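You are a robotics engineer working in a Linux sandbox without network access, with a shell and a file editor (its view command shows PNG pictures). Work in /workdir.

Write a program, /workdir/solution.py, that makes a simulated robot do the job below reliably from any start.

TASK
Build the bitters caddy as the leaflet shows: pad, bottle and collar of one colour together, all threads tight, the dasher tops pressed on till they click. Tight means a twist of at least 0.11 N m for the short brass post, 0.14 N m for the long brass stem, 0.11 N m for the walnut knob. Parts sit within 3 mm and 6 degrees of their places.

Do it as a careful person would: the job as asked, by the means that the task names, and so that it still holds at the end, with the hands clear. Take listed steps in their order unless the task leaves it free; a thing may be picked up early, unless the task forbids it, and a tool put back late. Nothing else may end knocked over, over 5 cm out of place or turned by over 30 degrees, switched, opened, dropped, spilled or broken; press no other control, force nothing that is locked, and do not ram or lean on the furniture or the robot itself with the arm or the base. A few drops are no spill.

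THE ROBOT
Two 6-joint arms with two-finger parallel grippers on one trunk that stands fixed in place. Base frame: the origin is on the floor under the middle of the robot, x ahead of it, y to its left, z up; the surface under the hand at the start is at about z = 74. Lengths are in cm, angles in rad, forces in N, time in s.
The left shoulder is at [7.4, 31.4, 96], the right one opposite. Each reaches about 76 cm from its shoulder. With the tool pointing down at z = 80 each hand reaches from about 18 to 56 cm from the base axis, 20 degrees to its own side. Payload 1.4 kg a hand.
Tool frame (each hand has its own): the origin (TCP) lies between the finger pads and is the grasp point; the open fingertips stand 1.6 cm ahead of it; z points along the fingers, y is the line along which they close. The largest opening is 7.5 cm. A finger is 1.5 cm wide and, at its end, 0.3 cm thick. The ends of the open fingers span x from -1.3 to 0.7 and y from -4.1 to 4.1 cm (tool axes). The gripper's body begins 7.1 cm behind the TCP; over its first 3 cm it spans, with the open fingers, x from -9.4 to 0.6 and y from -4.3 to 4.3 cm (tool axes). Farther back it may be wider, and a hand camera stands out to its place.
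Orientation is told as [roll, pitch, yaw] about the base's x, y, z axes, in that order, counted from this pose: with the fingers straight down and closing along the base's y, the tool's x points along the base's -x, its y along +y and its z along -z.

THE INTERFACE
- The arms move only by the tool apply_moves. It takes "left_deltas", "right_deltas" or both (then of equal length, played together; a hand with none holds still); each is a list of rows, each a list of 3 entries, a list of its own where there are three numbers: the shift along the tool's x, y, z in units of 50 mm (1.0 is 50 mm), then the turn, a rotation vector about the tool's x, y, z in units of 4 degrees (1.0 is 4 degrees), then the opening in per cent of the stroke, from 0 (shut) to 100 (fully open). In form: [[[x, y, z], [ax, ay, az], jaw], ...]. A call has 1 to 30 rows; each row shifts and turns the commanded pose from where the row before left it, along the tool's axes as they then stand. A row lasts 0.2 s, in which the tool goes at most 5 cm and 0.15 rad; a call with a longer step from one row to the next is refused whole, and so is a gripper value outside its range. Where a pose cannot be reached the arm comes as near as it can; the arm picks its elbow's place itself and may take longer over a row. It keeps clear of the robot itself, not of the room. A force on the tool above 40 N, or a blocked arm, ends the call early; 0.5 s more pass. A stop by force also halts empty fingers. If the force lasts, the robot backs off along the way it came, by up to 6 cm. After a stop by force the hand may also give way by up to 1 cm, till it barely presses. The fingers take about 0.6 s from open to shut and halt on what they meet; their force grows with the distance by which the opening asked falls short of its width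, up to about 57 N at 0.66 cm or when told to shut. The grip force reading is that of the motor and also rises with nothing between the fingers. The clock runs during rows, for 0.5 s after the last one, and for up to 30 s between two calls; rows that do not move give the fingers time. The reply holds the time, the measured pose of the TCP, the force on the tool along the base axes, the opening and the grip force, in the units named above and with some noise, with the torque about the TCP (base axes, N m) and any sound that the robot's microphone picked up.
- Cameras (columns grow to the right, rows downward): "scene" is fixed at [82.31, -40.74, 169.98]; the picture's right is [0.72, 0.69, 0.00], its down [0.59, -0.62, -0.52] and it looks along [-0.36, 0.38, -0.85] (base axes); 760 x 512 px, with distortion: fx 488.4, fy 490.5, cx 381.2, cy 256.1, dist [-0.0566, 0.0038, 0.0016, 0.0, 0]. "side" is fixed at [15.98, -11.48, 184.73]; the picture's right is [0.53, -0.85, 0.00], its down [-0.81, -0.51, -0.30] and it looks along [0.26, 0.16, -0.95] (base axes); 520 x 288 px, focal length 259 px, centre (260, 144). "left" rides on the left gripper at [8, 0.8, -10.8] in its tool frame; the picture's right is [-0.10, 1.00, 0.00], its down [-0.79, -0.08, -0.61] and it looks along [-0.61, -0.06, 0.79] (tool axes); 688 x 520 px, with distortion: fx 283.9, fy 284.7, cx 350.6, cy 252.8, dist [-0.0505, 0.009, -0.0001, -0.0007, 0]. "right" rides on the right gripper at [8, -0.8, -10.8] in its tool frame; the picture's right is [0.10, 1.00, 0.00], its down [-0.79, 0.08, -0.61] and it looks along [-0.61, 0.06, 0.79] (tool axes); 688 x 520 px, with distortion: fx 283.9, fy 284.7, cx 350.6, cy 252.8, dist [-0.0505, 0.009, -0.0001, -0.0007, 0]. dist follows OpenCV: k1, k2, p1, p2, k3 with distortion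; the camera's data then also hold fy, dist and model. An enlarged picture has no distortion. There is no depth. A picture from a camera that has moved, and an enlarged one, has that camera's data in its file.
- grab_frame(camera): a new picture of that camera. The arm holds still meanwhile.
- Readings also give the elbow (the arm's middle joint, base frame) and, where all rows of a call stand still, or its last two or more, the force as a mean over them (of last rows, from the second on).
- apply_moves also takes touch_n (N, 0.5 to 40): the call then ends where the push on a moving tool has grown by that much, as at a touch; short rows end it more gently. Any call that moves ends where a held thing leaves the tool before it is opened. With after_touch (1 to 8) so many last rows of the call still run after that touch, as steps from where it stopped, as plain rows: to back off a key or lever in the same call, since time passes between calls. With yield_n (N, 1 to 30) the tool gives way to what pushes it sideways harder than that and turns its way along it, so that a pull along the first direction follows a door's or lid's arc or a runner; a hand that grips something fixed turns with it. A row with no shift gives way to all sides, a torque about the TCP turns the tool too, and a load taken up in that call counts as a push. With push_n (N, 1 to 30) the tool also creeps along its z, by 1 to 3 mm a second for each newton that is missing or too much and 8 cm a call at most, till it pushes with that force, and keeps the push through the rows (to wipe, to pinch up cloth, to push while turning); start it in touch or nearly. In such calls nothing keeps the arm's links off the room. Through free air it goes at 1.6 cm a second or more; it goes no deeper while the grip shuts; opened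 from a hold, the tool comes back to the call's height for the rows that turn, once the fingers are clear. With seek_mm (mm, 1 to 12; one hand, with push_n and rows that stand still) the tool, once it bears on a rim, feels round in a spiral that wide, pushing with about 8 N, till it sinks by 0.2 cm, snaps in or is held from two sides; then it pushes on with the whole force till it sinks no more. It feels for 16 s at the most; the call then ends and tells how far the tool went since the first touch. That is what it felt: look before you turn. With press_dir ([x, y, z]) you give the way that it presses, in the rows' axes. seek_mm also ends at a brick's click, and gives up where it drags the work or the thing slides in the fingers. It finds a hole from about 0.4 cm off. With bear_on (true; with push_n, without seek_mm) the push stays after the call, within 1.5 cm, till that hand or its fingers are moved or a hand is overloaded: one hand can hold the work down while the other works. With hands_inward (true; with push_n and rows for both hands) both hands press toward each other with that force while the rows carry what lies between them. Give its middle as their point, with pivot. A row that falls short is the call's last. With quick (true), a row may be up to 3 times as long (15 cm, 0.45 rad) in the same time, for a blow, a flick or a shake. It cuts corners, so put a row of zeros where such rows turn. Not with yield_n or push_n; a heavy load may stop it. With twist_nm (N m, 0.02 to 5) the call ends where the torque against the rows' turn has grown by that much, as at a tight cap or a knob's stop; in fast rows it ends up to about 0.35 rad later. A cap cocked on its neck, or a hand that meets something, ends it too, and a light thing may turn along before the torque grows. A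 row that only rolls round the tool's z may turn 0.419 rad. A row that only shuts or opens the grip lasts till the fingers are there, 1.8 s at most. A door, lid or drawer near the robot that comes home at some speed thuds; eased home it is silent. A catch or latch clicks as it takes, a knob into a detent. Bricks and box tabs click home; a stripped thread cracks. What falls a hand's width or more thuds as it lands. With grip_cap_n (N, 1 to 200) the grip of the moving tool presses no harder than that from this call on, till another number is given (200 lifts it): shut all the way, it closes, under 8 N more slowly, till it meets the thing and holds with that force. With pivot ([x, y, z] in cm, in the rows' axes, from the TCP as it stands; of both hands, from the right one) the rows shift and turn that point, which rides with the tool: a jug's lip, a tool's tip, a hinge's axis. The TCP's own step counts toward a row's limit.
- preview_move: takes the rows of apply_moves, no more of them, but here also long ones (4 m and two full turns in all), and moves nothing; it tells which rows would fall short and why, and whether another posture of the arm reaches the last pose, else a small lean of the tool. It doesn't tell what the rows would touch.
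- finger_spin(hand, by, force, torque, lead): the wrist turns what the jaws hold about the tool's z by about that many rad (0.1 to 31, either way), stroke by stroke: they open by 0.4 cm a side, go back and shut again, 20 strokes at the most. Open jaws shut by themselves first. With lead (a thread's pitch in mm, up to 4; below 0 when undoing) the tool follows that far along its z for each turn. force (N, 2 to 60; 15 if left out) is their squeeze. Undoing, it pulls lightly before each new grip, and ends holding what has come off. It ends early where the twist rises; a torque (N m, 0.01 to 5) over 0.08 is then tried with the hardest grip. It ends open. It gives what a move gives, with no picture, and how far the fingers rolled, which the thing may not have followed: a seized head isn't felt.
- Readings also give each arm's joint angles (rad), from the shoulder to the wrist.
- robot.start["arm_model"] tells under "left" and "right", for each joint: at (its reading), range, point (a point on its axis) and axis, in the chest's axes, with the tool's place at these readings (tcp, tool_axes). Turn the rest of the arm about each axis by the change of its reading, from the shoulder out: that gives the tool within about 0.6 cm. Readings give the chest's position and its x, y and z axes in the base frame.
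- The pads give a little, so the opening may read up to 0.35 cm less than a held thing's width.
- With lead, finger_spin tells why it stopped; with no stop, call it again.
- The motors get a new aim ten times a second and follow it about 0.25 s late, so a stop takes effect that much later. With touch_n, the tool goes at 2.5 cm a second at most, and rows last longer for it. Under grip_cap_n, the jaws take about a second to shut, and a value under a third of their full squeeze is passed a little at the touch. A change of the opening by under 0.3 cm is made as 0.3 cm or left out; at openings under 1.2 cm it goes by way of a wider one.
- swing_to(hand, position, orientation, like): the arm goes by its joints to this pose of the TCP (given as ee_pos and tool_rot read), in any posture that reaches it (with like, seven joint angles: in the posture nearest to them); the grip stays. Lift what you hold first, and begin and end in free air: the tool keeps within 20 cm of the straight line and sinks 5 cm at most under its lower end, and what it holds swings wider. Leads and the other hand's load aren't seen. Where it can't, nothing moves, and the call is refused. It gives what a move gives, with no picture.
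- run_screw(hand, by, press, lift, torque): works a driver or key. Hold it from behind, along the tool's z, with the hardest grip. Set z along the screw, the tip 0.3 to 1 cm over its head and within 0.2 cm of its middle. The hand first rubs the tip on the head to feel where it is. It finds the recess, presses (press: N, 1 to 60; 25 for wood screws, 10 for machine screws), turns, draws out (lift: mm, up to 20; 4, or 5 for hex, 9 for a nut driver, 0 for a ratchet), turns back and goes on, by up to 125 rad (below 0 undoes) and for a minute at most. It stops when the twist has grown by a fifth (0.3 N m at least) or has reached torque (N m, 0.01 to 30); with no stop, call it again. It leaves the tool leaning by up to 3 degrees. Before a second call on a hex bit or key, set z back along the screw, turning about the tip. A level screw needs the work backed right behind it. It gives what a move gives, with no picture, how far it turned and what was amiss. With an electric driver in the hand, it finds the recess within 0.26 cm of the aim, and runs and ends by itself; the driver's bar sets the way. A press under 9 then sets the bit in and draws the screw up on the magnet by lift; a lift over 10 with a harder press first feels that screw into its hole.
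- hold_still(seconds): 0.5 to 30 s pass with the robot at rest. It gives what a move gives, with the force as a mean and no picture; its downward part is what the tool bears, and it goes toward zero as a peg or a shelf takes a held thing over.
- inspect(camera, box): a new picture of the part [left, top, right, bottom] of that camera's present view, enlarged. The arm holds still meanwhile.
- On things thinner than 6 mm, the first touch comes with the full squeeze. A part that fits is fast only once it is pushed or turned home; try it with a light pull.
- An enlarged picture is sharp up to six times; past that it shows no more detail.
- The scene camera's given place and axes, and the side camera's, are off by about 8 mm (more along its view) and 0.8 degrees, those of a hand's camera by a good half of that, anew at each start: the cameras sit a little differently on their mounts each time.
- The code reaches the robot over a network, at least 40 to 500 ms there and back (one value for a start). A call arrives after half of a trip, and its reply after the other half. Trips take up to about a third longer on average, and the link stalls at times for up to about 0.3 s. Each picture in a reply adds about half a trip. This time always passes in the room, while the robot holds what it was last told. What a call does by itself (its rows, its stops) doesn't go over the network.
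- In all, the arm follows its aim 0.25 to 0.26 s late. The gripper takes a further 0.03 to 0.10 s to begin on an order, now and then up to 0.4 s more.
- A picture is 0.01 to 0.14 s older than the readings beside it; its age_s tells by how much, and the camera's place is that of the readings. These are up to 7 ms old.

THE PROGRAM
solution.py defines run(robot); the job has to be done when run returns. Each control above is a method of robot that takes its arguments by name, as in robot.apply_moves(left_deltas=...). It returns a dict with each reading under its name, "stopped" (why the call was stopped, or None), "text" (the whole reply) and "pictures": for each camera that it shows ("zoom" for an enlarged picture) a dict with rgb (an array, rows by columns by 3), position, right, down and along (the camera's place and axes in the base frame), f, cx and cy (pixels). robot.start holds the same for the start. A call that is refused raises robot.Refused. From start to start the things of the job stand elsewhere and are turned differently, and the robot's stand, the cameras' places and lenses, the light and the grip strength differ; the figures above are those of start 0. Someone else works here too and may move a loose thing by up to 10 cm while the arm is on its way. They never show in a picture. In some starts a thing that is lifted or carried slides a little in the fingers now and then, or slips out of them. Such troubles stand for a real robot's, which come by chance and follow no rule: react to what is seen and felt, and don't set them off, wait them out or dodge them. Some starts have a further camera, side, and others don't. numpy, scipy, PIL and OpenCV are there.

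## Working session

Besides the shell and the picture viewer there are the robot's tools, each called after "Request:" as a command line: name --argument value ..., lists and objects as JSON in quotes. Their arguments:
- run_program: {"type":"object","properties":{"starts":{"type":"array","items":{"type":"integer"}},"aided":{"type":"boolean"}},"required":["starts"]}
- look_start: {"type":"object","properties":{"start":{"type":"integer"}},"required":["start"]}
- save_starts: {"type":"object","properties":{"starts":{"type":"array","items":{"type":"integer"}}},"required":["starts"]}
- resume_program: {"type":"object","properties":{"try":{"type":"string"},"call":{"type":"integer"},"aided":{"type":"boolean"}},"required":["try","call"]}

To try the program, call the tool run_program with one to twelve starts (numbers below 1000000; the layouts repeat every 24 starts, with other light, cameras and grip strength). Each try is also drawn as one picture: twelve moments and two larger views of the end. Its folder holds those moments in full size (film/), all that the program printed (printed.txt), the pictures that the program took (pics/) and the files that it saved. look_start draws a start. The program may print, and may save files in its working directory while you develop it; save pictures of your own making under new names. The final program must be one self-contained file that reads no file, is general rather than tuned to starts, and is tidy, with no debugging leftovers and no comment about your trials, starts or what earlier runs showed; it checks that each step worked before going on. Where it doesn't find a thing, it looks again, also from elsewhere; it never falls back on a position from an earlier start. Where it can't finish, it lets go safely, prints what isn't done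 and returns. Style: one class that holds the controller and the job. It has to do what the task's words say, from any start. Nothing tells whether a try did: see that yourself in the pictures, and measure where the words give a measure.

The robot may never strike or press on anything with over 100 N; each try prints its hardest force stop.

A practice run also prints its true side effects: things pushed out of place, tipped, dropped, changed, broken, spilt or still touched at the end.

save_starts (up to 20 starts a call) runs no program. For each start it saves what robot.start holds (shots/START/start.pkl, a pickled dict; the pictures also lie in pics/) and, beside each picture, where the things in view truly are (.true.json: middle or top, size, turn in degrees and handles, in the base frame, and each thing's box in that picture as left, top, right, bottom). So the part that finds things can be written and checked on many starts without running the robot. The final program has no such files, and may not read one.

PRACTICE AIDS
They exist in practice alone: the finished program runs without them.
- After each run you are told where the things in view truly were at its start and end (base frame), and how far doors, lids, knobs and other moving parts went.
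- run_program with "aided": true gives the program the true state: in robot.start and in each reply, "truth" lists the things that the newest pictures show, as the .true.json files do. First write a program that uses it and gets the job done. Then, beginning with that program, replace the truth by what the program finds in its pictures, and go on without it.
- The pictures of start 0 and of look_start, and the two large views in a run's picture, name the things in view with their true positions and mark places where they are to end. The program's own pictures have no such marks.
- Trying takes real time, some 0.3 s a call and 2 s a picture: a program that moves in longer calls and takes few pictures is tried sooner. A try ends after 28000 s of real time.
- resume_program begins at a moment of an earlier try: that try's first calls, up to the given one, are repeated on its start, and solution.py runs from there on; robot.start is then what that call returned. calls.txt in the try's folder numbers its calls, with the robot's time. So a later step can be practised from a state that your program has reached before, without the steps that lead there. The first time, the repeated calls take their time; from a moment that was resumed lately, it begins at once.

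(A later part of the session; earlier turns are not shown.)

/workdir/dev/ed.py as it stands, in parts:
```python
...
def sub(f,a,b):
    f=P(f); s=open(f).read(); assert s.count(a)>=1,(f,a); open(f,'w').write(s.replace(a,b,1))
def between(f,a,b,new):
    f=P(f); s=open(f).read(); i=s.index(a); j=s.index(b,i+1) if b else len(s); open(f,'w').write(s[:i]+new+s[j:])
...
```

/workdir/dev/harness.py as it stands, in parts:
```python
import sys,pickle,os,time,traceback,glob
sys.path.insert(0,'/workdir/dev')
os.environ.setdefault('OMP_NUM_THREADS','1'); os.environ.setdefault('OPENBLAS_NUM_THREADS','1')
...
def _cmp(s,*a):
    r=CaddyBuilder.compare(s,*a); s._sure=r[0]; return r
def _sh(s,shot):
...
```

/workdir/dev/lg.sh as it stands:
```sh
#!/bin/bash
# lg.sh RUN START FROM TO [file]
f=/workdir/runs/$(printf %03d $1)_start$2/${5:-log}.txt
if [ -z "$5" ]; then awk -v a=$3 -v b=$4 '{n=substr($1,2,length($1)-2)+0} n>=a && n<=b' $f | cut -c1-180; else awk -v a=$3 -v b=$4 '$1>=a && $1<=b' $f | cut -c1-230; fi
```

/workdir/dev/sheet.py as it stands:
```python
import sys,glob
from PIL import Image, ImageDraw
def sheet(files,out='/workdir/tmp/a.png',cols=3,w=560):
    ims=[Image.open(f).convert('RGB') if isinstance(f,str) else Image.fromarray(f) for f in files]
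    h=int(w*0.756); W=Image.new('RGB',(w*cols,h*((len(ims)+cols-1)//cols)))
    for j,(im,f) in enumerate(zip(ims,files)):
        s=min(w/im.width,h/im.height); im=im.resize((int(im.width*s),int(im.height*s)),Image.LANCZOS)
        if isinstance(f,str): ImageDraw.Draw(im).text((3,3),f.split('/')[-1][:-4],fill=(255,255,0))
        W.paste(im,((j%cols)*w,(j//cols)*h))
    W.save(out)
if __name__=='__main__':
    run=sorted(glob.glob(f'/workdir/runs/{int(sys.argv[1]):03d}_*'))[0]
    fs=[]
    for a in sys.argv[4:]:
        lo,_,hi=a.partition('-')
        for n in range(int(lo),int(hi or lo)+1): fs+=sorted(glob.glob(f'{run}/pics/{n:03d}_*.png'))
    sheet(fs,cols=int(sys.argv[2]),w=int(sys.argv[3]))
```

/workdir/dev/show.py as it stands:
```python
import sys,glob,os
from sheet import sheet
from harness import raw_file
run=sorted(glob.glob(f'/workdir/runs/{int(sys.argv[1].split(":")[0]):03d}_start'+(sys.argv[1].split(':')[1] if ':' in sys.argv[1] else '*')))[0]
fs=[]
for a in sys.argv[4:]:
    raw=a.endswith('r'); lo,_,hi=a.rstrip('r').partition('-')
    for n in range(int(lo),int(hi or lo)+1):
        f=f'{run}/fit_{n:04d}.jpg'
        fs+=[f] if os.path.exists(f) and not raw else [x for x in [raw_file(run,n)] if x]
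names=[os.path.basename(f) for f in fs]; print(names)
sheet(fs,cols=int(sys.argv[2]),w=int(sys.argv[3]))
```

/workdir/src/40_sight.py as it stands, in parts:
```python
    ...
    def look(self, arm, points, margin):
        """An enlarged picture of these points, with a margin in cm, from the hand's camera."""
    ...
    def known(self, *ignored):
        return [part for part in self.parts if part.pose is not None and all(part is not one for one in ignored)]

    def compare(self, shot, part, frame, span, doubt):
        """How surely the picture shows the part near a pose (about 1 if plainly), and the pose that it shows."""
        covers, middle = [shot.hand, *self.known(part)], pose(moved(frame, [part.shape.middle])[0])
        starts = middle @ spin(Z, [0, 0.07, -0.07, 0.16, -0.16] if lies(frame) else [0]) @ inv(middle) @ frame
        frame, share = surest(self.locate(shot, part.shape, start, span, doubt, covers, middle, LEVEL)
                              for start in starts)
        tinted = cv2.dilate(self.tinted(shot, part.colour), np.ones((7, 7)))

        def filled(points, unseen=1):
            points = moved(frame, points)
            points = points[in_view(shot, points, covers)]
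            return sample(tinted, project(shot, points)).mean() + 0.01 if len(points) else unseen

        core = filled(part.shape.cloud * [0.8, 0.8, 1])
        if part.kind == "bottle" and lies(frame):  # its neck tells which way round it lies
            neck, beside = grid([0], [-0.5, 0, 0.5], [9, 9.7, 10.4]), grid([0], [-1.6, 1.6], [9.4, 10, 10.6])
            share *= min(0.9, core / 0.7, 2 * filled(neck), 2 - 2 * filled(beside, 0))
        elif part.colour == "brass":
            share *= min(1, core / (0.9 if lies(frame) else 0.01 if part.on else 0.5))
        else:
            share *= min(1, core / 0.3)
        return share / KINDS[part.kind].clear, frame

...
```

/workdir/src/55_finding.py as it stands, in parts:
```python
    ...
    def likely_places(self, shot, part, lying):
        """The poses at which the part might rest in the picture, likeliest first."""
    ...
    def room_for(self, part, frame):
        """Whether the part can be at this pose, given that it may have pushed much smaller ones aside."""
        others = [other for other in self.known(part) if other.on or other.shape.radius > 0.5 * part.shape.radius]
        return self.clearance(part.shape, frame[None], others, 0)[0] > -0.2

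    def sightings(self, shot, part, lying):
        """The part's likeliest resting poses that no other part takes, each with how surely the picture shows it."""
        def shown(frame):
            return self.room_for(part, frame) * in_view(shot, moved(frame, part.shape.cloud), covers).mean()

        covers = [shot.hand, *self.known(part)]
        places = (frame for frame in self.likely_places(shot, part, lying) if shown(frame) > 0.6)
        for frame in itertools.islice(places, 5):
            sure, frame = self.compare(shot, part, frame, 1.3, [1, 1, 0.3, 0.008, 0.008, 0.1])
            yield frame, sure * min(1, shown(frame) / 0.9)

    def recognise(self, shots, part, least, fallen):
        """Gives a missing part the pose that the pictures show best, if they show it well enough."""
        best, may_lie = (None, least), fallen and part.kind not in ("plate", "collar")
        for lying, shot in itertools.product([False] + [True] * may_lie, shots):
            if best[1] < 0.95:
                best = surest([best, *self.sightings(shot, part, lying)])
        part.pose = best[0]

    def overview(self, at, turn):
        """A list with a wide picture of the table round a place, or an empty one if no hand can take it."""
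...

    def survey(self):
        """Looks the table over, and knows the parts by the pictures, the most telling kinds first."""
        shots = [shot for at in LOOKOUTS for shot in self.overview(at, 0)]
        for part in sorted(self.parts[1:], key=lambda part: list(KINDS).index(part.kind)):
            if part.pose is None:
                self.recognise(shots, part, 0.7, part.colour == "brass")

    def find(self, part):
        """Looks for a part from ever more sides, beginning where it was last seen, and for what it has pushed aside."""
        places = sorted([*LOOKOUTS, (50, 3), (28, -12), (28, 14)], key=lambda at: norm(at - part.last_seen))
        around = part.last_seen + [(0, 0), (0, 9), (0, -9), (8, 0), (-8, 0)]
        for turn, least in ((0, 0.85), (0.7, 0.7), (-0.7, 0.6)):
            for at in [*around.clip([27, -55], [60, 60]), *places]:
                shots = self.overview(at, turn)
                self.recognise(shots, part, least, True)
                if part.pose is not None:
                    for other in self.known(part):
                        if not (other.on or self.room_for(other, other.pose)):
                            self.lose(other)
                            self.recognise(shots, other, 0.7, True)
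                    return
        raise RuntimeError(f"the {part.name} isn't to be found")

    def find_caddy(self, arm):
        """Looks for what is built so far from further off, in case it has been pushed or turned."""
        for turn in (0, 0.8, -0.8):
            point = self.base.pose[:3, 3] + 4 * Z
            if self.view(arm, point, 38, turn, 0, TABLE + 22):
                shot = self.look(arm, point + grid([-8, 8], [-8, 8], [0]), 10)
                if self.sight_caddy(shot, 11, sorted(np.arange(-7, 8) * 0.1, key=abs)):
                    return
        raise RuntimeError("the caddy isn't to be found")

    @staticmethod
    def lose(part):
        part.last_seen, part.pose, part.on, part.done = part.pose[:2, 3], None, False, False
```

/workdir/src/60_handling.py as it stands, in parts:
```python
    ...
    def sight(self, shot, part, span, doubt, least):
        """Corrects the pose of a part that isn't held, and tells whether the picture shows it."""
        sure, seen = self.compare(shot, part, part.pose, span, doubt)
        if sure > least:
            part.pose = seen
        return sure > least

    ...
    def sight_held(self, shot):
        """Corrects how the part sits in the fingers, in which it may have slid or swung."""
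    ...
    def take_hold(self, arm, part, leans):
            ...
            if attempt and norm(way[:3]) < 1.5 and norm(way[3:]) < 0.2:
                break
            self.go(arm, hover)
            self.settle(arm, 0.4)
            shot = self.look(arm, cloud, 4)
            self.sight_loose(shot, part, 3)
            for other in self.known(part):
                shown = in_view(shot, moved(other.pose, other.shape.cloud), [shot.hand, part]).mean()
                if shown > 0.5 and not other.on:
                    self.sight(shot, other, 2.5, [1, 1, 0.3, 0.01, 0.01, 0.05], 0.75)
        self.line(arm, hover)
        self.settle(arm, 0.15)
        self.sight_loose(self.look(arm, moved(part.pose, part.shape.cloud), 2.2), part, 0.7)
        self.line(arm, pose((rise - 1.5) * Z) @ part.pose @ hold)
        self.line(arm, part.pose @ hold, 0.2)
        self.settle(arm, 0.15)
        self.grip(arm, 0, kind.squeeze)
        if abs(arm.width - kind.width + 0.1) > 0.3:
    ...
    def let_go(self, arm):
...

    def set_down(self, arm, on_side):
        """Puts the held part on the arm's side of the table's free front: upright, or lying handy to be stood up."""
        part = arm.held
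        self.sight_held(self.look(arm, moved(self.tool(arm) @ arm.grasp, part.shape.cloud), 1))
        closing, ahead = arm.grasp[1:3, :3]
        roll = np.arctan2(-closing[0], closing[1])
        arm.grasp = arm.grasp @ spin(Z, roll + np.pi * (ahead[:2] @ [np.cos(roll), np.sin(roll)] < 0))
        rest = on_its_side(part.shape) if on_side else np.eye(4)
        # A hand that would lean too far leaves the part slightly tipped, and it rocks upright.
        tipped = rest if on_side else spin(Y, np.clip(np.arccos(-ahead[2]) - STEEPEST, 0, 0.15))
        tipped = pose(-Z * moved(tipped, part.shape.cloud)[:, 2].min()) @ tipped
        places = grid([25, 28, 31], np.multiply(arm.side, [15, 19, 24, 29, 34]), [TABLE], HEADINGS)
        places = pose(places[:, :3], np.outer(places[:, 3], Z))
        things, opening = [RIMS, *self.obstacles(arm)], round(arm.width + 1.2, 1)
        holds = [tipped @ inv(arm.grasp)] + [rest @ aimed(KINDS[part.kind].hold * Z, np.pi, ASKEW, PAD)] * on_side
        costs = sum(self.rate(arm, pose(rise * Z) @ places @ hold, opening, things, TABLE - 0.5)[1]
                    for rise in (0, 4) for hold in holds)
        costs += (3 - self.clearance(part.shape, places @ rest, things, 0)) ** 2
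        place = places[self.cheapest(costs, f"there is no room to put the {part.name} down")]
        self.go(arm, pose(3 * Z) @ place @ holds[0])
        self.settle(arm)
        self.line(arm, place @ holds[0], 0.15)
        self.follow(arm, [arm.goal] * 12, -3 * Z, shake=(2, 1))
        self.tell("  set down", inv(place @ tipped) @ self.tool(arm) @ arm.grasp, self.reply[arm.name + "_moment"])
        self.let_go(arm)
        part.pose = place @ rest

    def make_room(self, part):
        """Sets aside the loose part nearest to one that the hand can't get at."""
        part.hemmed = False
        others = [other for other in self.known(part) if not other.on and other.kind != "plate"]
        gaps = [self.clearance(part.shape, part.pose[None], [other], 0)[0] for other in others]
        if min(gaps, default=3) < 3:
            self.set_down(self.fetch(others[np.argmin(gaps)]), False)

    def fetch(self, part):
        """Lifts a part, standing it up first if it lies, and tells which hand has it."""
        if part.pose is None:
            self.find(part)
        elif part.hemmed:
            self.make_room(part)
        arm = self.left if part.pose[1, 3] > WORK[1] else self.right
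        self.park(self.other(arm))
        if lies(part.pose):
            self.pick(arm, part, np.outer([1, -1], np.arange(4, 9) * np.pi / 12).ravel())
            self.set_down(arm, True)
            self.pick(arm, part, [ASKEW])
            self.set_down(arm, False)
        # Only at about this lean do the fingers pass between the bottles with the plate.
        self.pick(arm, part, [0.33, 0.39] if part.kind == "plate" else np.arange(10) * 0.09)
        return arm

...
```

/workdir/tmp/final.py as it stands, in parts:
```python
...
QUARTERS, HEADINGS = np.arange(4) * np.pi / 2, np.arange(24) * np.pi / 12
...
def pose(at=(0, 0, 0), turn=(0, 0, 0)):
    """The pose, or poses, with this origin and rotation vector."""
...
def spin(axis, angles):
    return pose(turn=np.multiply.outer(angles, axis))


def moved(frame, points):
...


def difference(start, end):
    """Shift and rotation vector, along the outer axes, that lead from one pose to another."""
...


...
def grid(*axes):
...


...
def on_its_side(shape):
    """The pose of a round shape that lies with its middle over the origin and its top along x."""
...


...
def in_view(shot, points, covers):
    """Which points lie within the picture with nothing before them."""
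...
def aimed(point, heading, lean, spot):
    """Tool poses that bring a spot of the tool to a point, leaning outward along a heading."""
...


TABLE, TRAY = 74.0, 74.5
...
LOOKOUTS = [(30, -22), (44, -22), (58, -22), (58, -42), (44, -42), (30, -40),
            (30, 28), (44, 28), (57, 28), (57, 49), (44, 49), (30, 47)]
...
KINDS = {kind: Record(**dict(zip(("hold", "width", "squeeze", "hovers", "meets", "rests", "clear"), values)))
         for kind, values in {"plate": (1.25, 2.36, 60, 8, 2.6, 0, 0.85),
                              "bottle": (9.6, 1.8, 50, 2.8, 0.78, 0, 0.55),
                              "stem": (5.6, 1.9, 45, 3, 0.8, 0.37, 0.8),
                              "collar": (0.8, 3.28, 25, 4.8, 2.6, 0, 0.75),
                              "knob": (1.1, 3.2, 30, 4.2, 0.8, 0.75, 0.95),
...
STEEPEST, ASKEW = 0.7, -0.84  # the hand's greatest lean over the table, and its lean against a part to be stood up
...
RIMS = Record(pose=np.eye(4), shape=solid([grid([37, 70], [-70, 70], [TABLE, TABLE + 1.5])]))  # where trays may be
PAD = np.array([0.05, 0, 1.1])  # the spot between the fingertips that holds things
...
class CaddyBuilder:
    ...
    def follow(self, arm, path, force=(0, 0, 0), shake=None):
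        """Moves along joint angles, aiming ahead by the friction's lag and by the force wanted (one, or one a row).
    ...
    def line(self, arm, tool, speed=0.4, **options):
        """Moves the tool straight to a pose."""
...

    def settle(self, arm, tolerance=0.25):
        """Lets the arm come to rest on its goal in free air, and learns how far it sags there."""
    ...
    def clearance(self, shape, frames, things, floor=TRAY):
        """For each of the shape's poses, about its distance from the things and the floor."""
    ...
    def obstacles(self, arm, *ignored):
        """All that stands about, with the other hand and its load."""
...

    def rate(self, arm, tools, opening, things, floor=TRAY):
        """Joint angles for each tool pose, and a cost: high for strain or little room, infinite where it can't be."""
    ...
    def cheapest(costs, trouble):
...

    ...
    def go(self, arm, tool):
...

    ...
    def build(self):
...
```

View /workdir/tmp/a.png

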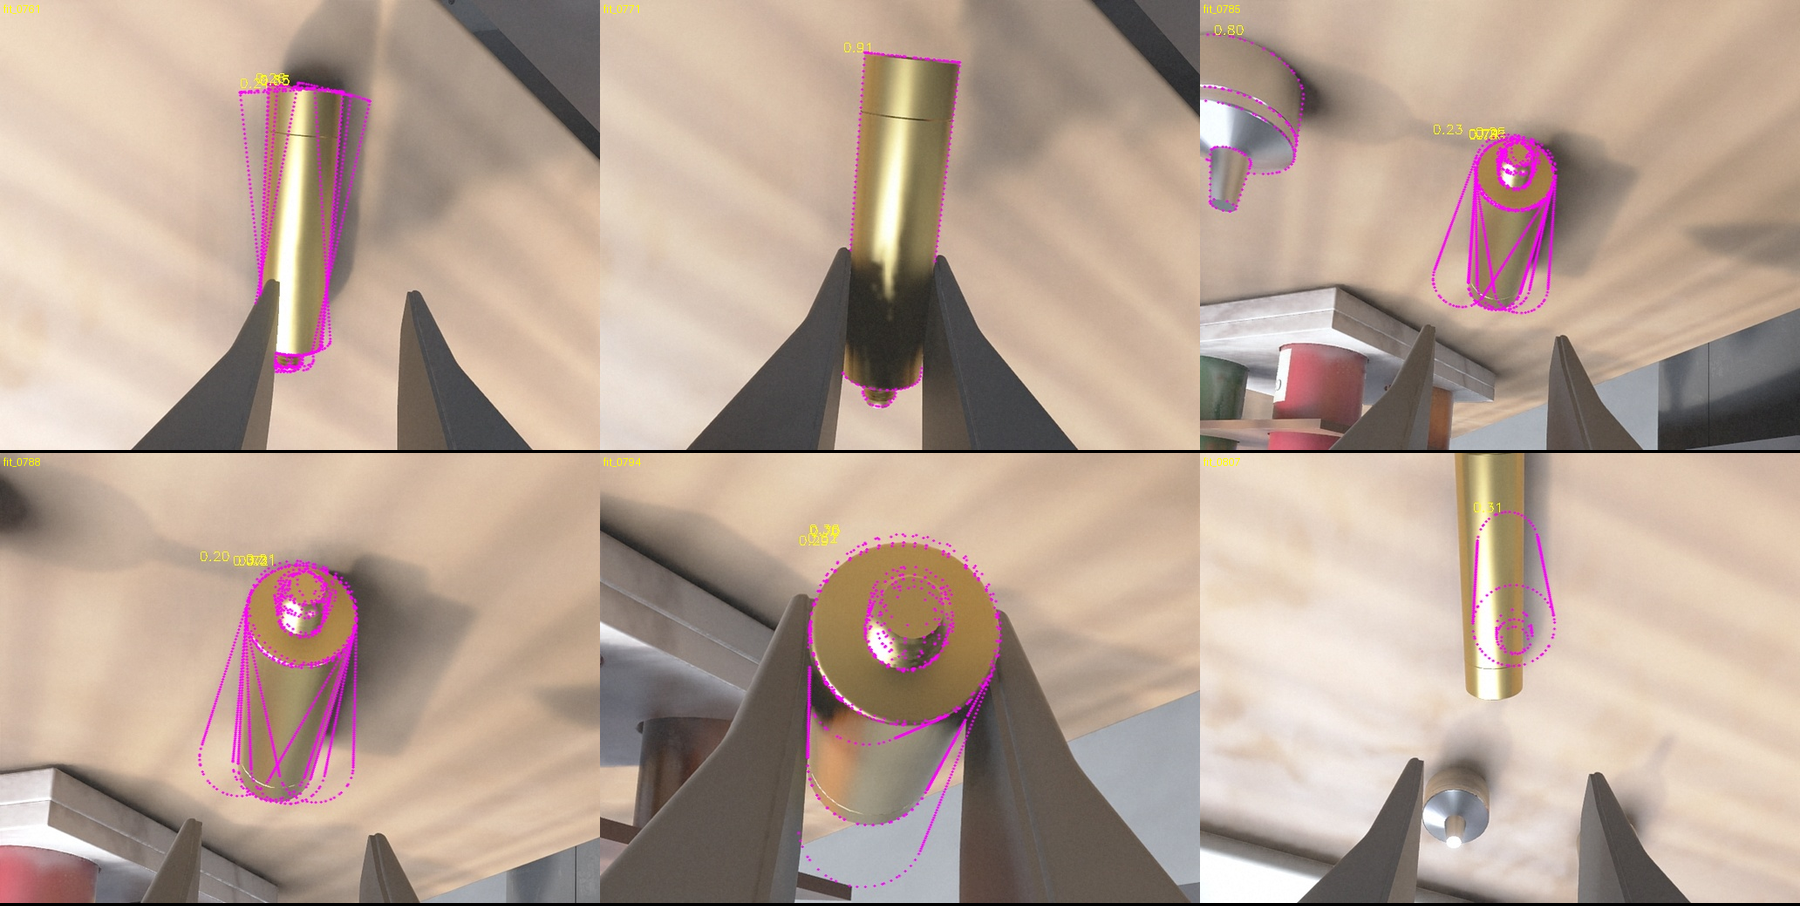

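```bash
cd /workdir; cat > tmp/e.py <<'E'
import sys; sys.path.insert(0,'/workdir/dev')
from ed import *
sub('40_sight.py','"""How surely the picture shows the part near a pose (about 1 if plainly), and the pose that it shows."""','"""The pose near this one at which the picture shows the part, and how surely (about 1 if plainly)."""')
sub('40_sight.py','def filled(points, unseen=1):','def filled(points, unseen=0):')
sub('40_sight.py','2 * filled(neck), 2 - 2 * filled(beside, 0))','2 * filled(neck, 1), 2 - 2 * filled(beside))')
sub('40_sight.py','return share / KINDS[part.kind].clear, frame','return frame, share / KINDS[part.kind].clear')
sub('60_handling.py','sure, seen = self.compare(','seen, sure = self.compare(')
sub('/workdir/dev/harness.py','s._sure=r[0]','s._sure=r[1]')
between('55_finding.py','    def sightings(','    def recognise(','''    def sightings(self, shot, part, lying):
        """The part's likeliest resting poses that no other part takes, each with how surely the picture shows it."""
        def shown(frame):
            return self.room_for(part, frame) * in_view(shot, moved(frame, part.shape.cloud), covers).mean()

        def sighting(frame):
            frame, sure = self.compare(shot, part, frame, 1.3, [1, 1, 0.3, 0.008, 0.008, 0.1])
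            return frame, sure * min(1, shown(frame) / 0.9)

        covers, end_for_end = [shot.hand, *self.known(part)], pose(part.shape.height * Z, np.pi * X)
        places = (frame for frame in self.likely_places(shot, part, lying) if shown(frame) > 0.6)
        for frame, sure in map(sighting, itertools.islice(places, 5)):
            yield frame, sure
            if lying and sure > 0.5:
                yield sighting(frame @ end_for_end)

''')
between('55_finding.py','    def survey(','    def find_caddy(','''    def survey(self):
        """Looks the table over, and knows the loose parts anew by the pictures, the most telling kinds first."""
        shots = [shot for at in LOOKOUTS for shot in self.overview(at, 0)]
        loose = [part for part in self.parts if not part.on]
        for part in loose:
            self.lose(part)
        for part in sorted(loose, key=lambda part: list(KINDS).index(part.kind)):
            self.recognise(shots, part, 0.7, part.colour == "brass")

    def search(self, part, turn, least):
        """Looks for a part outward from where it was last seen, and for what it has pushed aside."""
        places = sorted([*LOOKOUTS, (50, 3), (28, -12), (28, 14)], key=lambda at: norm(at - part.last_seen))
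        around = part.last_seen + [(0, 0), (0, 9), (0, -9), (8, 0), (-8, 0)]
        for at in [*around.clip([27, -55], [60, 60]), *places]:
            shots = self.overview(at, turn)
            self.recognise(shots, part, least, True)
            if part.pose is not None:
                for other in self.known(part):
                    if not (other.on or self.room_for(other, other.pose)):
                        self.lose(other)
                        self.recognise(shots, other, 0.7, True)
                return

    def find(self, part):
        """Searches from ever more sides, and in between sorts out anew which of the loose parts is which."""
        for turn, least in ((0, 0.85), (0.7, 0.7), (-0.7, 0.6)):
            if part.pose is None:
                self.search(part, turn, least)
            if part.pose is None:
                self.survey()
        if part.pose is None:
            raise RuntimeError(f"the {part.name} isn't to be found")

''')
between('55_finding.py','        part.last_seen, part.pose, part.on',None,'''        if part.pose is not None:
            part.last_seen = part.pose[:2, 3]
        part.pose, part.on, part.done, part.hemmed = None, False, False, False
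''')
sub('60_handling.py','''        if part.pose is None:
            self.find(part)
        elif part.hemmed:
            self.make_room(part)
''','''        if part.hemmed:
            self.make_room(part)
        self.find(part)
''')
sub('60_handling.py','''                if shown > 0.5 and not other.on:
''','''                if shown > 0.5 and not other.on and norm(other.pose[:3, 3] - cloud.mean(0)) < 18:
''')
between('60_handling.py','    def set_down(','    def make_room(','''    def free_place(self, arm, on_side):
        """A pose for the held part on the arm's side of the table's front, and the tool's pose to put it there."""
        part = arm.held
        closing, ahead = arm.grasp[1:3, :3]
        roll = np.arctan2(-closing[0], closing[1])
        arm.grasp = arm.grasp @ spin(Z, roll + np.pi * (ahead[:2] @ [np.cos(roll), np.sin(roll)] < 0))
        rest = on_its_side(part.shape) if on_side else np.eye(4)
        # A hand that would lean too far leaves the part slightly tipped, and it rocks upright.
        tipped = rest if on_side else spin(Y, np.clip(np.arccos(-ahead[2]) - STEEPEST, 0, 0.15))
        tipped = pose(-Z * moved(tipped, part.shape.cloud)[:, 2].min()) @ tipped
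        places = grid([25, 28, 31], np.multiply(arm.side, [15, 19, 24, 29, 34]), [TABLE], HEADINGS)
        places = pose(places[:, :3], np.outer(places[:, 3], Z))
        things, opening = [RIMS, *self.obstacles(arm)], round(arm.width + 1.2, 1)
        holds = [tipped @ inv(arm.grasp)] + [rest @ aimed(KINDS[part.kind].hold * Z, np.pi, ASKEW, PAD)] * on_side
        costs = sum(self.rate(arm, pose(rise * Z) @ places @ hold, opening, things, TABLE - 0.5)[1]
                    for rise in (0, 4) for hold in holds)
        costs += (3 - self.clearance(part.shape, places @ rest, things, 0)) ** 2
        place = places[self.cheapest(costs, f"there is no room to put the {part.name} down")]
        return place @ rest, place @ holds[0]

    def set_down(self, arm, on_side):
        """Puts the held part down upright, or lying handy to be stood up. It may swing in the fingers on the way."""
        part = arm.held
        for attempt in range(4):
            planned = arm.grasp
            self.sight_held(self.look(arm, moved(self.tool(arm) @ arm.grasp, part.shape.cloud), 1))
            if attempt and norm(difference(planned, arm.grasp)[3:]) < 0.04:
                break
            rest, tool = self.free_place(arm, on_side)
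            self.go(arm, pose(3 * Z) @ tool)
            self.settle(arm)
        self.line(arm, tool, 0.15)
        self.follow(arm, [arm.goal] * 12, -3 * Z, shake=(2, 1))
        self.tell("  set down", inv(rest) @ self.tool(arm) @ arm.grasp, self.reply[arm.name + "_moment"])
        self.let_go(arm)
        part.pose = rest

''')
build()
E
python3 tmp/e.py; python3 dev/final.py tmp/final_chk.py; grep -n "last_seen" src/*.py | cut -c1-160
```

```text
kw never read maxsize; kw never read borderMode; kw never read initial; kw never read grip_cap_n; kw never read rgb; kw never read keepdims; kw never read keepdims; kw never read position; kw never read orientation; kw never read like; kw never read default; kw never read rgb; kw never read keepdims; kw never read f_scale; kw never read x_scale; kw never read max_nfev; kw never read keepdims; 1323 lines
src/30_arm.py:27:                                 host=host, seat=pose(seat), place=place, pose=None, last_seen=WORK, missed=[],
src/55_finding.py:70:        places = sorted([*LOOKOUTS, (50, 3), (28, -12), (28, 14)], key=lambda at: norm(at - part.last_seen))
src/55_finding.py:71:        around = part.last_seen + [(0, 0), (0, 9), (0, -9), (8, 0), (-8, 0)]
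src/55_finding.py:105:            part.last_seen = part.pose[:2, 3]
```

Request:
run_program --starts '[100,140,102,104,107,111]'

```text
start 100: the program ran to its end; ended at 5169 s after 2008 calls; force stops 0; side effects: none; picture: runs/039_start100/film.png
truly, at the start (base frame, cm): marble caddy base middle [51.1, 9.6, 75.4], turned -35.0 degrees; walnut gallery plate middle [59.2, -22.7, 75.4], turned -87.0 degrees; orange bitters bottle middle [61.3, 43.3, 79.9], turned -90.0 degrees; orange neck collar middle [52.8, 49.5, 75.0], turned -90.0 degrees; red bitters bottle middle [61.3, 55.7, 79.9], turned -90.0 degrees; red neck collar middle [52.8, 37.1, 75.0], turned -90.0 degrees; green bitters bottle middle [61.3, 37.1, 79.9], turned -90.0 degrees; green neck collar middle [52.8, 55.7, 75.0], turned -90.0 degrees; blue bitters bottle middle [61.3, 49.5, 79.9], turned -90.0 degrees; blue neck collar middle [54.3, 42.0, 75.0], turned 1.0 degrees; short brass post middle [58.4, -34.7, 77.6], turned -87.0 degrees; long brass stem middle [63.9, -34.4, 78.4], turned -87.0 degrees; walnut knob middle [48.0, -35.9, 75.8], turned -87.0 degrees; steel dasher top middle [45.3, 49.5, 76.0], turned -90.0 degrees; steel dasher top middle [45.3, 40.2, 76.0], turned -90.0 degrees; steel dasher top middle [34.4, -26.9, 75.5], turned 122.0 degrees
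truly, at the end (base frame, cm): marble caddy base middle [32.8, 0.8, 75.4], turned -44.0 degrees; walnut gallery plate middle [32.7, 0.9, 80.5], turned -45.0 degrees; orange bitters bottle middle [26.9, 0.7, 80.6], turned -52.0 degrees; orange neck collar middle [26.9, 0.7, 83.9], turned -88.0 degrees; red bitters bottle middle [32.8, -5.0, 80.6], turned -27.0 degrees; red neck collar middle [32.8, -4.9, 83.9], turned 179.0 degrees; green bitters bottle middle [38.5, 1.1, 80.6], turned -137.0 degrees; green neck collar middle [38.5, 1.1, 83.9], turned 152.0 degrees; blue bitters bottle middle [32.7, 6.6, 80.6], turned -153.0 degrees; blue neck collar middle [32.6, 6.7, 83.9], turned -90.0 degrees; short brass post middle [32.8, 0.8, 79.1], turned -2.0 degrees; long brass stem middle [32.8, 0.8, 85.3], turned 76.0 degrees; walnut knob middle [32.8, 0.8, 89.7], turned 63.0 degrees; steel dasher top middle [26.9, 0.7, 86.3], turned 178.0 degrees; steel dasher top middle [38.5, 1.1, 86.3], turned -60.0 degrees; steel dasher top middle [32.7, 6.6, 86.3], turned 77.0 degrees
The caddy is built.

start 140: the program ran to its end; ended at 5617 s after 2849 calls; force stops 0; side effects: none; picture: runs/039_start140/film.png
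truly, at the start (base frame, cm): marble caddy base middle [54.1, 1.4, 75.4], turned -34.0 degrees; walnut gallery plate middle [58.9, -29.4, 75.4], turned -94.0 degrees; orange bitters bottle middle [61.3, 33.3, 79.9], turned -90.0 degrees; orange neck collar middle [52.8, 39.5, 75.0], turned -90.0 degrees; red bitters bottle middle [61.3, 45.7, 79.9], turned -90.0 degrees; red neck collar middle [50.9, 25.8, 75.0], turned -95.0 degrees; green bitters bottle middle [61.3, 27.1, 79.9], turned -90.0 degrees; green neck collar middle [52.8, 45.7, 75.0], turned -90.0 degrees; blue bitters bottle middle [61.3, 39.5, 79.9], turned -90.0 degrees; blue neck collar middle [49.5, 30.9, 75.0], turned 93.0 degrees; short brass post middle [48.9, -24.9, 75.4], turned 118.0 degrees; long brass stem middle [61.1, -42.8, 78.4], turned -93.0 degrees; walnut knob middle [45.1, -42.6, 75.8], turned -93.0 degrees; steel dasher top middle [29.8, 44.6, 75.5], turned -174.0 degrees; steel dasher top middle [45.3, 30.2, 76.0], turned -90.0 degrees; steel dasher top middle [35.1, -26.4, 75.5], turned 57.0 degrees
truly, at the end (base frame, cm): marble caddy base middle [31.9, 0.0, 75.4], turned -44.0 degrees; walnut gallery plate middle [31.8, 0.0, 80.5], turned -45.0 degrees; orange bitters bottle middle [26.1, 0.0, 80.6], turned -148.0 degrees; orange neck collar middle [53.6, 35.2, 75.0], turned -125.0 degrees; red bitters bottle middle [31.9, -5.8, 80.6], turned -58.0 degrees; red neck collar middle [27.9, -3.9, 80.6], turned -63.0 degrees; green bitters bottle middle [37.7, 0.1, 80.6], turned -135.0 degrees; green neck collar middle [37.7, 0.2, 83.9], turned 7.0 degrees; blue bitters bottle middle [31.8, 5.9, 80.6], turned -151.0 degrees; blue neck collar middle [31.8, 5.9, 83.9],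 turned 83.0 degrees; short brass post middle [31.9, 0.0, 79.1], turned 86.0 degrees; long brass stem middle [31.9, 0.0, 85.3], turned -43.0 degrees; walnut knob middle [45.0, -42.6, 75.8], turned -93.0 degrees; steel dasher top middle [29.8, 44.6, 75.5], turned -174.0 degrees; steel dasher top middle [45.4, 30.0, 76.0], turned -90.0 degrees; steel dasher top middle [35.1, -26.4, 75.5], turned 57.0 degrees
Giving up: too many setbacks
Not done: red collar, orange collar, dasher, dasher, dasher, dasher, knob

start 102: the program ran to its end; ended at 3642 s after 1637 calls; force stops 0; side effects: none; picture: runs/039_start102/film.png
truly, at the start (base frame, cm): marble caddy base middle [50.7, 13.5, 75.4], turned -80.0 degrees; walnut gallery plate middle [58.3, -26.1, 75.4], turned -90.0 degrees; orange bitters bottle middle [61.3, 38.3, 79.9], turned -90.0 degrees; orange neck collar middle [51.1, 44.2, 75.0], turned -91.0 degrees; red bitters bottle middle [61.3, 50.7, 79.9], turned -90.0 degrees; red neck collar middle [48.0, 31.4, 75.0], turned 52.0 degrees; green bitters bottle middle [61.3, 32.1, 79.9], turned -90.0 degrees; green neck collar middle [52.8, 50.7, 75.0], turned -90.0 degrees; blue bitters bottle middle [57.9, 45.0, 79.9], turned -79.0 degrees; blue neck collar middle [46.3, 39.6, 75.0], turned 174.0 degrees; short brass post middle [53.9, -38.0, 75.4], turned 62.0 degrees; long brass stem middle [62.3, -38.1, 78.4], turned -90.0 degrees; walnut knob middle [46.3, -38.6, 75.8], turned -90.0 degrees; steel dasher top middle [45.3, 44.5, 76.0], turned -90.0 degrees; steel dasher top middle [46.9, 49.1, 76.0], turned 155.0 degrees; steel dasher top middle [35.5, -21.6, 75.5], turned 117.0 degrees
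truly, at the end (base frame, cm): marble caddy base middle [32.4, 0.2, 75.4], turned -45.0 degrees; walnut gallery plate middle [32.3, 0.2, 80.5], turned -47.0 degrees; orange bitters bottle middle [26.6, 0.3, 80.6], turned -153.0 degrees; orange neck collar middle [26.6, 0.4, 83.9], turned -124.0 degrees; red bitters bottle middle [32.3, -5.6, 80.6], turned 126.0 degrees; red neck collar middle [32.3, -5.6, 83.9], turned -8.0 degrees; green bitters bottle middle [38.1, 0.2, 80.6], turned -133.0 degrees; green neck collar middle [38.1, 0.2, 83.9], turned 156.0 degrees; blue bitters bottle middle [32.4, 6.0, 80.6], turned -138.0 degrees; blue neck collar middle [32.3, 6.0, 83.9], turned 144.0 degrees; short brass post middle [32.4, 0.2, 79.1], turned 61.0 degrees; long brass stem middle [32.4, 0.2, 85.3], turned 73.0 degrees; walnut knob middle [32.4, 0.2, 89.7], turned 59.0 degrees; steel dasher top middle [32.3, -5.6, 86.3], turned -166.0 degrees; steel dasher top middle [26.6, 0.3, 86.3], turned 138.0 degrees; steel dasher top middle [38.1, 0.2, 86.3], turned -155.0 degrees
The caddy is built.

start 104: the program ran to its end; ended at 4185 s after 1583 calls; force stops 0; side effects: none; picture: runs/039_start104/film.png
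truly, at the start (base frame, cm): marble caddy base middle [47.4, 2.4, 75.4], turned -42.0 degrees; walnut gallery plate middle [58.3, -26.1, 75.4], turned -90.0 degrees; orange bitters bottle middle [60.4, 36.5, 79.9], turned -99.0 degrees; orange neck collar middle [52.9, 43.9, 75.0], turned -99.0 degrees; red bitters bottle middle [62.3, 48.7, 79.9], turned -99.0 degrees; red neck collar middle [54.6, 31.7, 75.0], turned -106.0 degrees; green bitters bottle middle [59.5, 30.3, 79.9], turned -99.0 degrees; green neck collar middle [53.9, 50.0, 75.0], turned -99.0 degrees; blue bitters bottle middle [46.7, 46.5, 79.9], turned -124.0 degrees; blue neck collar middle [58.1, 42.3, 75.0], turned 170.0 degrees; short brass post middle [52.8, -39.5, 75.4], turned 140.0 degrees; long brass stem middle [62.3, -38.1, 78.4], turned -90.0 degrees; walnut knob middle [46.3, -38.6, 75.8], turned -90.0 degrees; steel dasher top middle [26.1, 45.4, 75.5], turned 53.0 degrees; steel dasher top middle [44.7, 39.1, 76.0], turned -164.0 degrees; steel dasher top middle [34.3, -30.0, 75.5], turned 97.0 degrees
truly, at the end (base frame, cm): marble caddy base middle [33.4, -0.2, 75.4], turned -43.0 degrees; walnut gallery plate middle [33.3, -0.2, 80.5], turned -46.0 degrees; orange bitters bottle middle [27.6, -0.2, 80.6], turned 150.0 degrees; orange neck collar middle [27.6, -0.2, 83.9], turned -124.0 degrees; red bitters bottle middle [33.4, -6.0, 80.6], turned -152.0 degrees; red neck collar middle [33.4, -5.9, 83.9], turned -151.0 degrees; green bitters bottle middle [39.2, -0.2, 80.6], turned -151.0 degrees; green neck collar middle [39.1, -0.2, 83.9], turned -159.0 degrees; blue bitters bottle middle [33.3, 5.6, 80.6], turned 166.0 degrees; blue neck collar middle [33.3, 5.6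, 83.9], turned 112.0 degrees; short brass post middle [33.4, -0.2, 79.1], turned 39.0 degrees; long brass stem middle [33.4, -0.2, 85.3], turned -118.0 degrees; walnut knob middle [46.2, -38.6, 75.8], turned -90.0 degrees; steel dasher top middle [27.7, 46.8, 75.3], turned 132.0 degrees; steel dasher top middle [33.4, -6.0, 86.3], turned -163.0 degrees; steel dasher top middle [33.3, 5.6, 86.3], turned -126.0 degrees
Giving up: too many setbacks
Not done: dasher, knob

start 107: the program ran to its end; ended at 4254 s after 1548 calls; force stops 0; side effects: none; picture: runs/039_start107/film.png
truly, at the start (base frame, cm): marble caddy base middle [43.9, 11.5, 75.4], turned -28.0 degrees; walnut gallery plate middle [58.3, -26.1, 75.4], turned -90.0 degrees; orange bitters bottle middle [61.3, 38.3, 79.9], turned -90.0 degrees; orange neck collar middle [47.9, 41.9, 75.0], turned 14.0 degrees; red bitters bottle middle [61.3, 50.7, 79.9], turned -90.0 degrees; red neck collar middle [50.4, 31.8, 75.0], turned -57.0 degrees; green bitters bottle middle [61.3, 32.1, 79.9], turned -90.0 degrees; green neck collar middle [52.8, 50.7, 75.0], turned -90.0 degrees; blue bitters bottle middle [61.3, 44.5, 79.9], turned -90.0 degrees; blue neck collar middle [52.8, 38.3, 75.0], turned -90.0 degrees; short brass post middle [56.8, -38.1, 77.6], turned -90.0 degrees; long brass stem middle [62.3, -38.1, 78.4], turned -90.0 degrees; walnut knob middle [46.3, -38.6, 75.8], turned -90.0 degrees; steel dasher top middle [43.9, 49.7, 76.0], turned 113.0 degrees; steel dasher top middle [45.3, 35.2, 76.0], turned -90.0 degrees; steel dasher top middle [44.3, -24.2, 76.0], turned 101.0 degrees
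truly, at the end (base frame, cm): marble caddy base middle [32.6, 1.3, 75.4], turned -42.0 degrees; walnut gallery plate middle [32.6, 1.3, 80.5], turned -43.0 degrees; orange bitters bottle middle [26.8, 1.0, 80.6], turned -130.0 degrees; orange neck collar middle [26.8, 1.1, 83.9], turned -52.0 degrees; red bitters bottle middle [32.9, -4.4, 80.6], turned 168.0 degrees; red neck collar middle [32.9, -4.5, 83.9], turned -170.0 degrees; green bitters bottle middle [38.4, 1.7, 80.6], turned -127.0 degrees; green neck collar middle [38.4, 1.6, 83.9], turned -132.0 degrees; blue bitters bottle middle [32.3, 7.1, 80.6], turned -138.0 degrees; blue neck collar middle [32.2, 7.1, 83.9], turned -129.0 degrees; short brass post middle [32.6, 1.3, 79.1], turned -10.0 degrees; long brass stem middle [32.6, 1.3, 85.3], turned -133.0 degrees; walnut knob middle [46.2, -38.6, 75.8], turned -90.0 degrees; steel dasher top middle [32.9, -4.4, 86.3], turned -40.0 degrees; steel dasher top middle [38.4, 1.7, 86.3], turned 150.0 degrees; steel dasher top middle [32.3, 7.1, 86.3], turned -122.0 degrees
Giving up: too many setbacks
Not done: dasher, knob

start 111: the program ran to its end; ended at 2298 s after 1026 calls; force stops 0; side effects: none; picture: runs/039_start111/film.png
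truly, at the start (base frame, cm): marble caddy base middle [48.1, 13.3, 75.4], turned 140.0 degrees; walnut gallery plate middle [58.3, -26.1, 75.4], turned -90.0 degrees; orange bitters bottle middle [61.3, 38.3, 79.9], turned -90.0 degrees; orange neck collar middle [52.8, 44.5, 75.0], turned -90.0 degrees; red bitters bottle middle [61.3, 50.7, 79.9], turned -90.0 degrees; red neck collar middle [50.8, 32.7, 75.0], turned -39.0 degrees; green bitters bottle middle [61.3, 32.1, 79.9], turned -90.0 degrees; green neck collar middle [52.8, 50.7, 75.0], turned -90.0 degrees; blue bitters bottle middle [61.3, 44.5, 79.9], turned -90.0 degrees; blue neck collar middle [52.8, 38.3, 75.0], turned -90.0 degrees; short brass post middle [56.8, -38.1, 77.6], turned -90.0 degrees; long brass stem middle [62.3, -38.1, 78.4], turned -90.0 degrees; walnut knob middle [46.3, -38.6, 75.8], turned -90.0 degrees; steel dasher top middle [45.4, 38.6, 76.0], turned 36.0 degrees; steel dasher top middle [26.9, 40.2, 75.5], turned 78.0 degrees; steel dasher top middle [45.8, -21.6, 76.0], turned -90.0 degrees
truly, at the end (base frame, cm): marble caddy base middle [32.5, 0.7, 75.4], turned 136.0 degrees; walnut gallery plate middle [32.5, 0.7, 80.5], turned -46.0 degrees; orange bitters bottle middle [38.3, 0.8, 80.6], turned 117.0 degrees; orange neck collar middle [50.0, 38.7, 75.0], turned -59.0 degrees; red bitters bottle middle [32.4, 6.4, 80.6], turned -105.0 degrees; red neck collar middle [49.6, 32.1, 75.0], turned -15.0 degrees; green bitters bottle middle [26.7, 0.7, 80.6], turned -145.0 degrees; green neck collar middle [52.5, 51.3, 75.0], turned -87.0 degrees; blue bitters bottle middle [32.5, -5.0, 80.6], turned -162.0 degrees; blue neck collar middle [52.3, 36.4, 75.0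], turned -59.0 degrees; short brass post middle [32.5, 0.7, 79.1], turned -21.0 degrees; long brass stem middle [32.5, 0.7, 85.3], turned 132.0 degrees; walnut knob middle [46.3, -38.6, 75.8], turned -90.0 degrees; steel dasher top middle [45.4, 38.6, 76.0], turned 36.0 degrees; steel dasher top middle [26.9, 40.2, 75.5], turned 78.0 degrees; steel dasher top middle [45.8, -21.6, 76.0], turned -90.0 degrees
Giving up: too many setbacks
Not done: blue collar, green collar, red collar, orange collar, dasher, dasher, dasher, dasher, knob
```

```bash
cd /workdir; for s in 100 140 102 104 107 111; do echo "--- $s"; grep "SETBACK\|STOPPED" runs/039_start$s/log.txt | grep -v "TEST DROP" | cut -c1-120; done
```

```text
--- 100
[750] SETBACK the brass stem isn't where it was
[805] SETBACK the brass stem isn't where it was
[859] SETBACK the brass stem isn't where it was
[928] SETBACK the brass stem isn't where it was
[981] SETBACK the brass stem isn't where it was
[1037] SETBACK the brass stem isn't where it was
[1099] SETBACK the brass stem isn't where it was
[1159] SETBACK the brass stem isn't where it was
[1420] SETBACK the fingers missed the green collar
--- 140
[190] SETBACK the brass post hasn't caught its thread
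[669] STOPPED stopped in row 7 (right hand): the held thing left the tool; the commanded pose is now the measured one
[669] SETBACK stopped in row 7 (right hand): the held thing left the tool; the commanded pose is now the measured one
[735] STOPPED stopped in row 8 (right hand): the held thing left the tool; the commanded pose is now the measured one
[735] SETBACK stopped in row 8 (right hand): the held thing left the tool; the commanded pose is now the measured one
[935] SETBACK the fingers missed the green collar
[1021] STOPPED stopped in row 17 (left hand): the held thing left the tool; the commanded pose is now the measured one
[1021] SETBACK stopped in row 17 (left hand): the held thing left the tool; the commanded pose is now the measured one
[1252] SETBACK the red collar isn't to be found
[1480] SETBACK the red collar isn't to be found
[1708] SETBACK the red collar isn't to be found
[1936] SETBACK the red collar isn't to be found
[2164] SETBACK the red collar isn't to be found
[2392] SETBACK the red collar isn't to be found
[2620] SETBACK the red collar isn't to be found
[2848] SETBACK the red collar isn't to be found
--- 102
[714] SETBACK the brass stem isn't where it was
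[769] SETBACK the brass stem isn't where it was
[1010] SETBACK the fingers missed the green collar
[1058] SETBACK the red collar isn't where it was
[1293] SETBACK something is in the hand's way
[1307] SETBACK something is in the hand's way
[1436] SETBACK the knob hasn't caught its thread
--- 104
[545] SETBACK the orange bottle doesn't go on
[714] SETBACK the brass stem hasn't caught its thread
[1309] SETBACK the dasher isn't where it was
[1324] SETBACK the dasher isn't where it was
[1358] SETBACK the dasher isn't where it was
[1435] SETBACK the dasher isn't where it was
[1525] SETBACK the dasher isn't where it was
[1536] SETBACK the dasher isn't where it was
[1547] SETBACK the dasher isn't where it was
[1559] SETBACK the dasher isn't where it was
[1570] SETBACK the dasher isn't where it was
[1581] SETBACK the dasher isn't where it was
--- 107
[466] SETBACK the fingers missed the orange bottle
[688] SETBACK the brass stem isn't where it was
[744] SETBACK the brass stem isn't where it was
[797] SETBACK the brass stem isn't where it was
[1439] SETBACK the dasher isn't where it was
[1446] SETBACK the dasher isn't where it was
[1461] SETBACK the dasher isn't where it was
[1468] SETBACK the dasher isn't where it was
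[1482] SETBACK the dasher isn't where it was
[1499] SETBACK the dasher isn't where it was
[1516] SETBACK the dasher isn't where it was
[1532] SETBACK the dasher isn't where it was
[1539] SETBACK the dasher isn't where it was
[1546] SETBACK the dasher isn't where it was
--- 111
[118] STOPPED stopped in row 10 (right hand): the held thing left the tool; the commanded pose is now the measured one
[118] SETBACK stopped in row 10 (right hand): the held thing left the tool; the commanded pose is now the measured one
[445] STOPPED stopped in row 6 (left hand): the held thing left the tool; the commanded pose is now the measured one
[445] SETBACK stopped in row 6 (left hand): the held thing left the tool; the commanded pose is now the measured one
[766] SETBACK the brass stem isn't where it was
[950] SETBACK the blue collar isn't where it was
[957] SETBACK the blue collar isn't where it was
[964] SETBACK the blue collar isn't where it was
[971] SETBACK the blue collar isn't where it was
[979] SETBACK the blue collar isn't where it was
[986] SETBACK the blue collar isn't where it was
[996] SETBACK the blue collar isn't where it was
[1007] SETBACK the blue collar isn't where it was
[1017] SETBACK the blue collar isn't where it was
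[1024] SETBACK the blue collar isn't where it was
```

```bash
cd /workdir; dev/lg.sh 39 111 935 975; echo; dev/lg.sh 39 107 1420 1470; cd dev; python3 show.py 39:111 3 600 940-964 | cut -c1-300
```

```text
[935]   stroke 6 1.58 0.12
[936]   stroke 6 2.1 0.09
[937]   stroke 6 2.62 0.3
[938]   stroke 6 2.83 0.24
[939]   stroke 6 3.15 0.27
[940]   stroke 6 3.35 0.38
[944]     caddy True 0.46 [-0.17  0.04 -0.07  0.05 -0.46 -0.11]
[944]     saw brass stem True 1.08 [-0.02 -0.05 -0.1   0.43  0.58  0.16]
[944]   confirm [-0.02  0.06 -0.1   0.1  -0.72  0.15]
[944] ===== brass stem done t=2126 cpu=126
[944] install blue collar
[947]   hold [51.6 36.9 76.2] tilt 5 q [-0.16  1.06  1.09  0.9   1.6   0.31]
[950]     saw blue collar False 0.02 [0. 0. 0. 0. 0. 0.]
[950] SETBACK the blue collar isn't where it was
[950] ===== before regain t=2141 cpu=127
[951] install blue collar
[953]   recognise blue collar [51.7 36.8 74.  -0.1  0.2 -1.4]
[954]   hold [51.7 36.8 75.9] tilt 5 q [-0.15  1.07  1.08  0.89  1.57  0.04]
[957]     saw blue collar False 0.03 [0. 0. 0. 0. 0. 0.]
[957] SETBACK the blue collar isn't where it was
[957] ===== before regain t=2154 cpu=127
[958] install blue collar
[960]   recognise blue collar [51.7 36.9 74.  -0.1  0.2 -0.9]
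[961]   hold [51.6 36.9 75.9] tilt 5 q [-0.15  1.07  1.08  0.89  1.57  0.05]
[964]     saw blue collar False 0.03 [0. 0. 0. 0. 0. 0.]
[964] SETBACK the blue collar isn't where it was
[964] ===== before regain t=2168 cpu=128
[965] install blue collar
[967]   recognise blue collar [51.7 36.9 73.9 -0.1  0.1  1.2]
[968]   hold [51.6 36.9 75.8] tilt 5 q [-0.13  1.07  1.08  0.89  1.55 -0.16]
[971]     saw blue collar False 0.02 [0. 0. 0. 0. 0. 0.]
[971] SETBACK the blue collar isn't where it was
[971] ===== before regain t=2181 cpu=129
[973] install blue collar
[975]   recognise blue collar [51.6 36.9 74.  -0.1  0.3  0.3]

[1420]   recognise dasher None
[1422]   recognise dasher None
[1424]   recognise dasher None
[1426]   recognise dasher None
[1429]   recognise dasher None
[1431]   recognise dasher None
[1433]   recognise dasher None
[1435]   recognise dasher [ 53.9  30.5  75.5  69.2  69.8 -68.7]
[1436]   hold [53.9 29.5 76.7] tilt 0 q [ 0.11  1.02  1.15  0.94  1.6  -1.4 ]
[1439]     saw dasher False 0.4 [0. 0. 0. 0. 0. 0.]
[1439] SETBACK the dasher isn't where it was
[1439] ===== before regain t=3760 cpu=339
[1440] install dasher
[1442]   recognise dasher [ 42.3  30.5  75.6  68.   68.8 -69.3]
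[1443]   hold [42.3 29.5 76.9] tilt 1 q [ 0.13  0.62  1.89  0.59  1.58 -1.38]
[1446]     saw dasher False 0.31 [0. 0. 0. 0. 0. 0.]
[1446] SETBACK the dasher isn't where it was
[1446] ===== before regain t=3789 cpu=348
[1447] install dasher
[1449]   recognise dasher None
[1451]   recognise dasher None
[1453]   recognise dasher None
[1455]   recognise dasher None
[1457]   recognise dasher [ 45.8  30.3  75.6  69.   68.7 -69.8]
[1458]   hold [45.8 29.3 76.8] tilt 1 q [ 0.13  0.73  1.7   0.68  1.59 -1.39]
[1461]     saw dasher False 0.25 [0. 0. 0. 0. 0. 0.]
[1461] SETBACK the dasher isn't where it was
[1461] ===== before regain t=3864 cpu=391
[1462] install dasher
[1464]   recognise dasher [ 52.3  30.6  75.6  68.1  69.1 -69. ]
[1465]   hold [52.3 29.7 76.8] tilt 1 q [-0.09  0.95  1.29  0.87  1.58  1.55]
[1468]     saw dasher False 0.22 [0. 0. 0. 0. 0. 0.]
[1468] SETBACK the dasher isn't where it was
[1468] ===== before regain t=3893 cpu=401
[1470] install dasher
['fit_0944.jpg', 'fit_0950.jpg', '1019_zoom.png', 'fit_0957.jpg', '1026_zoom.png', 'fit_0964.jpg']
```

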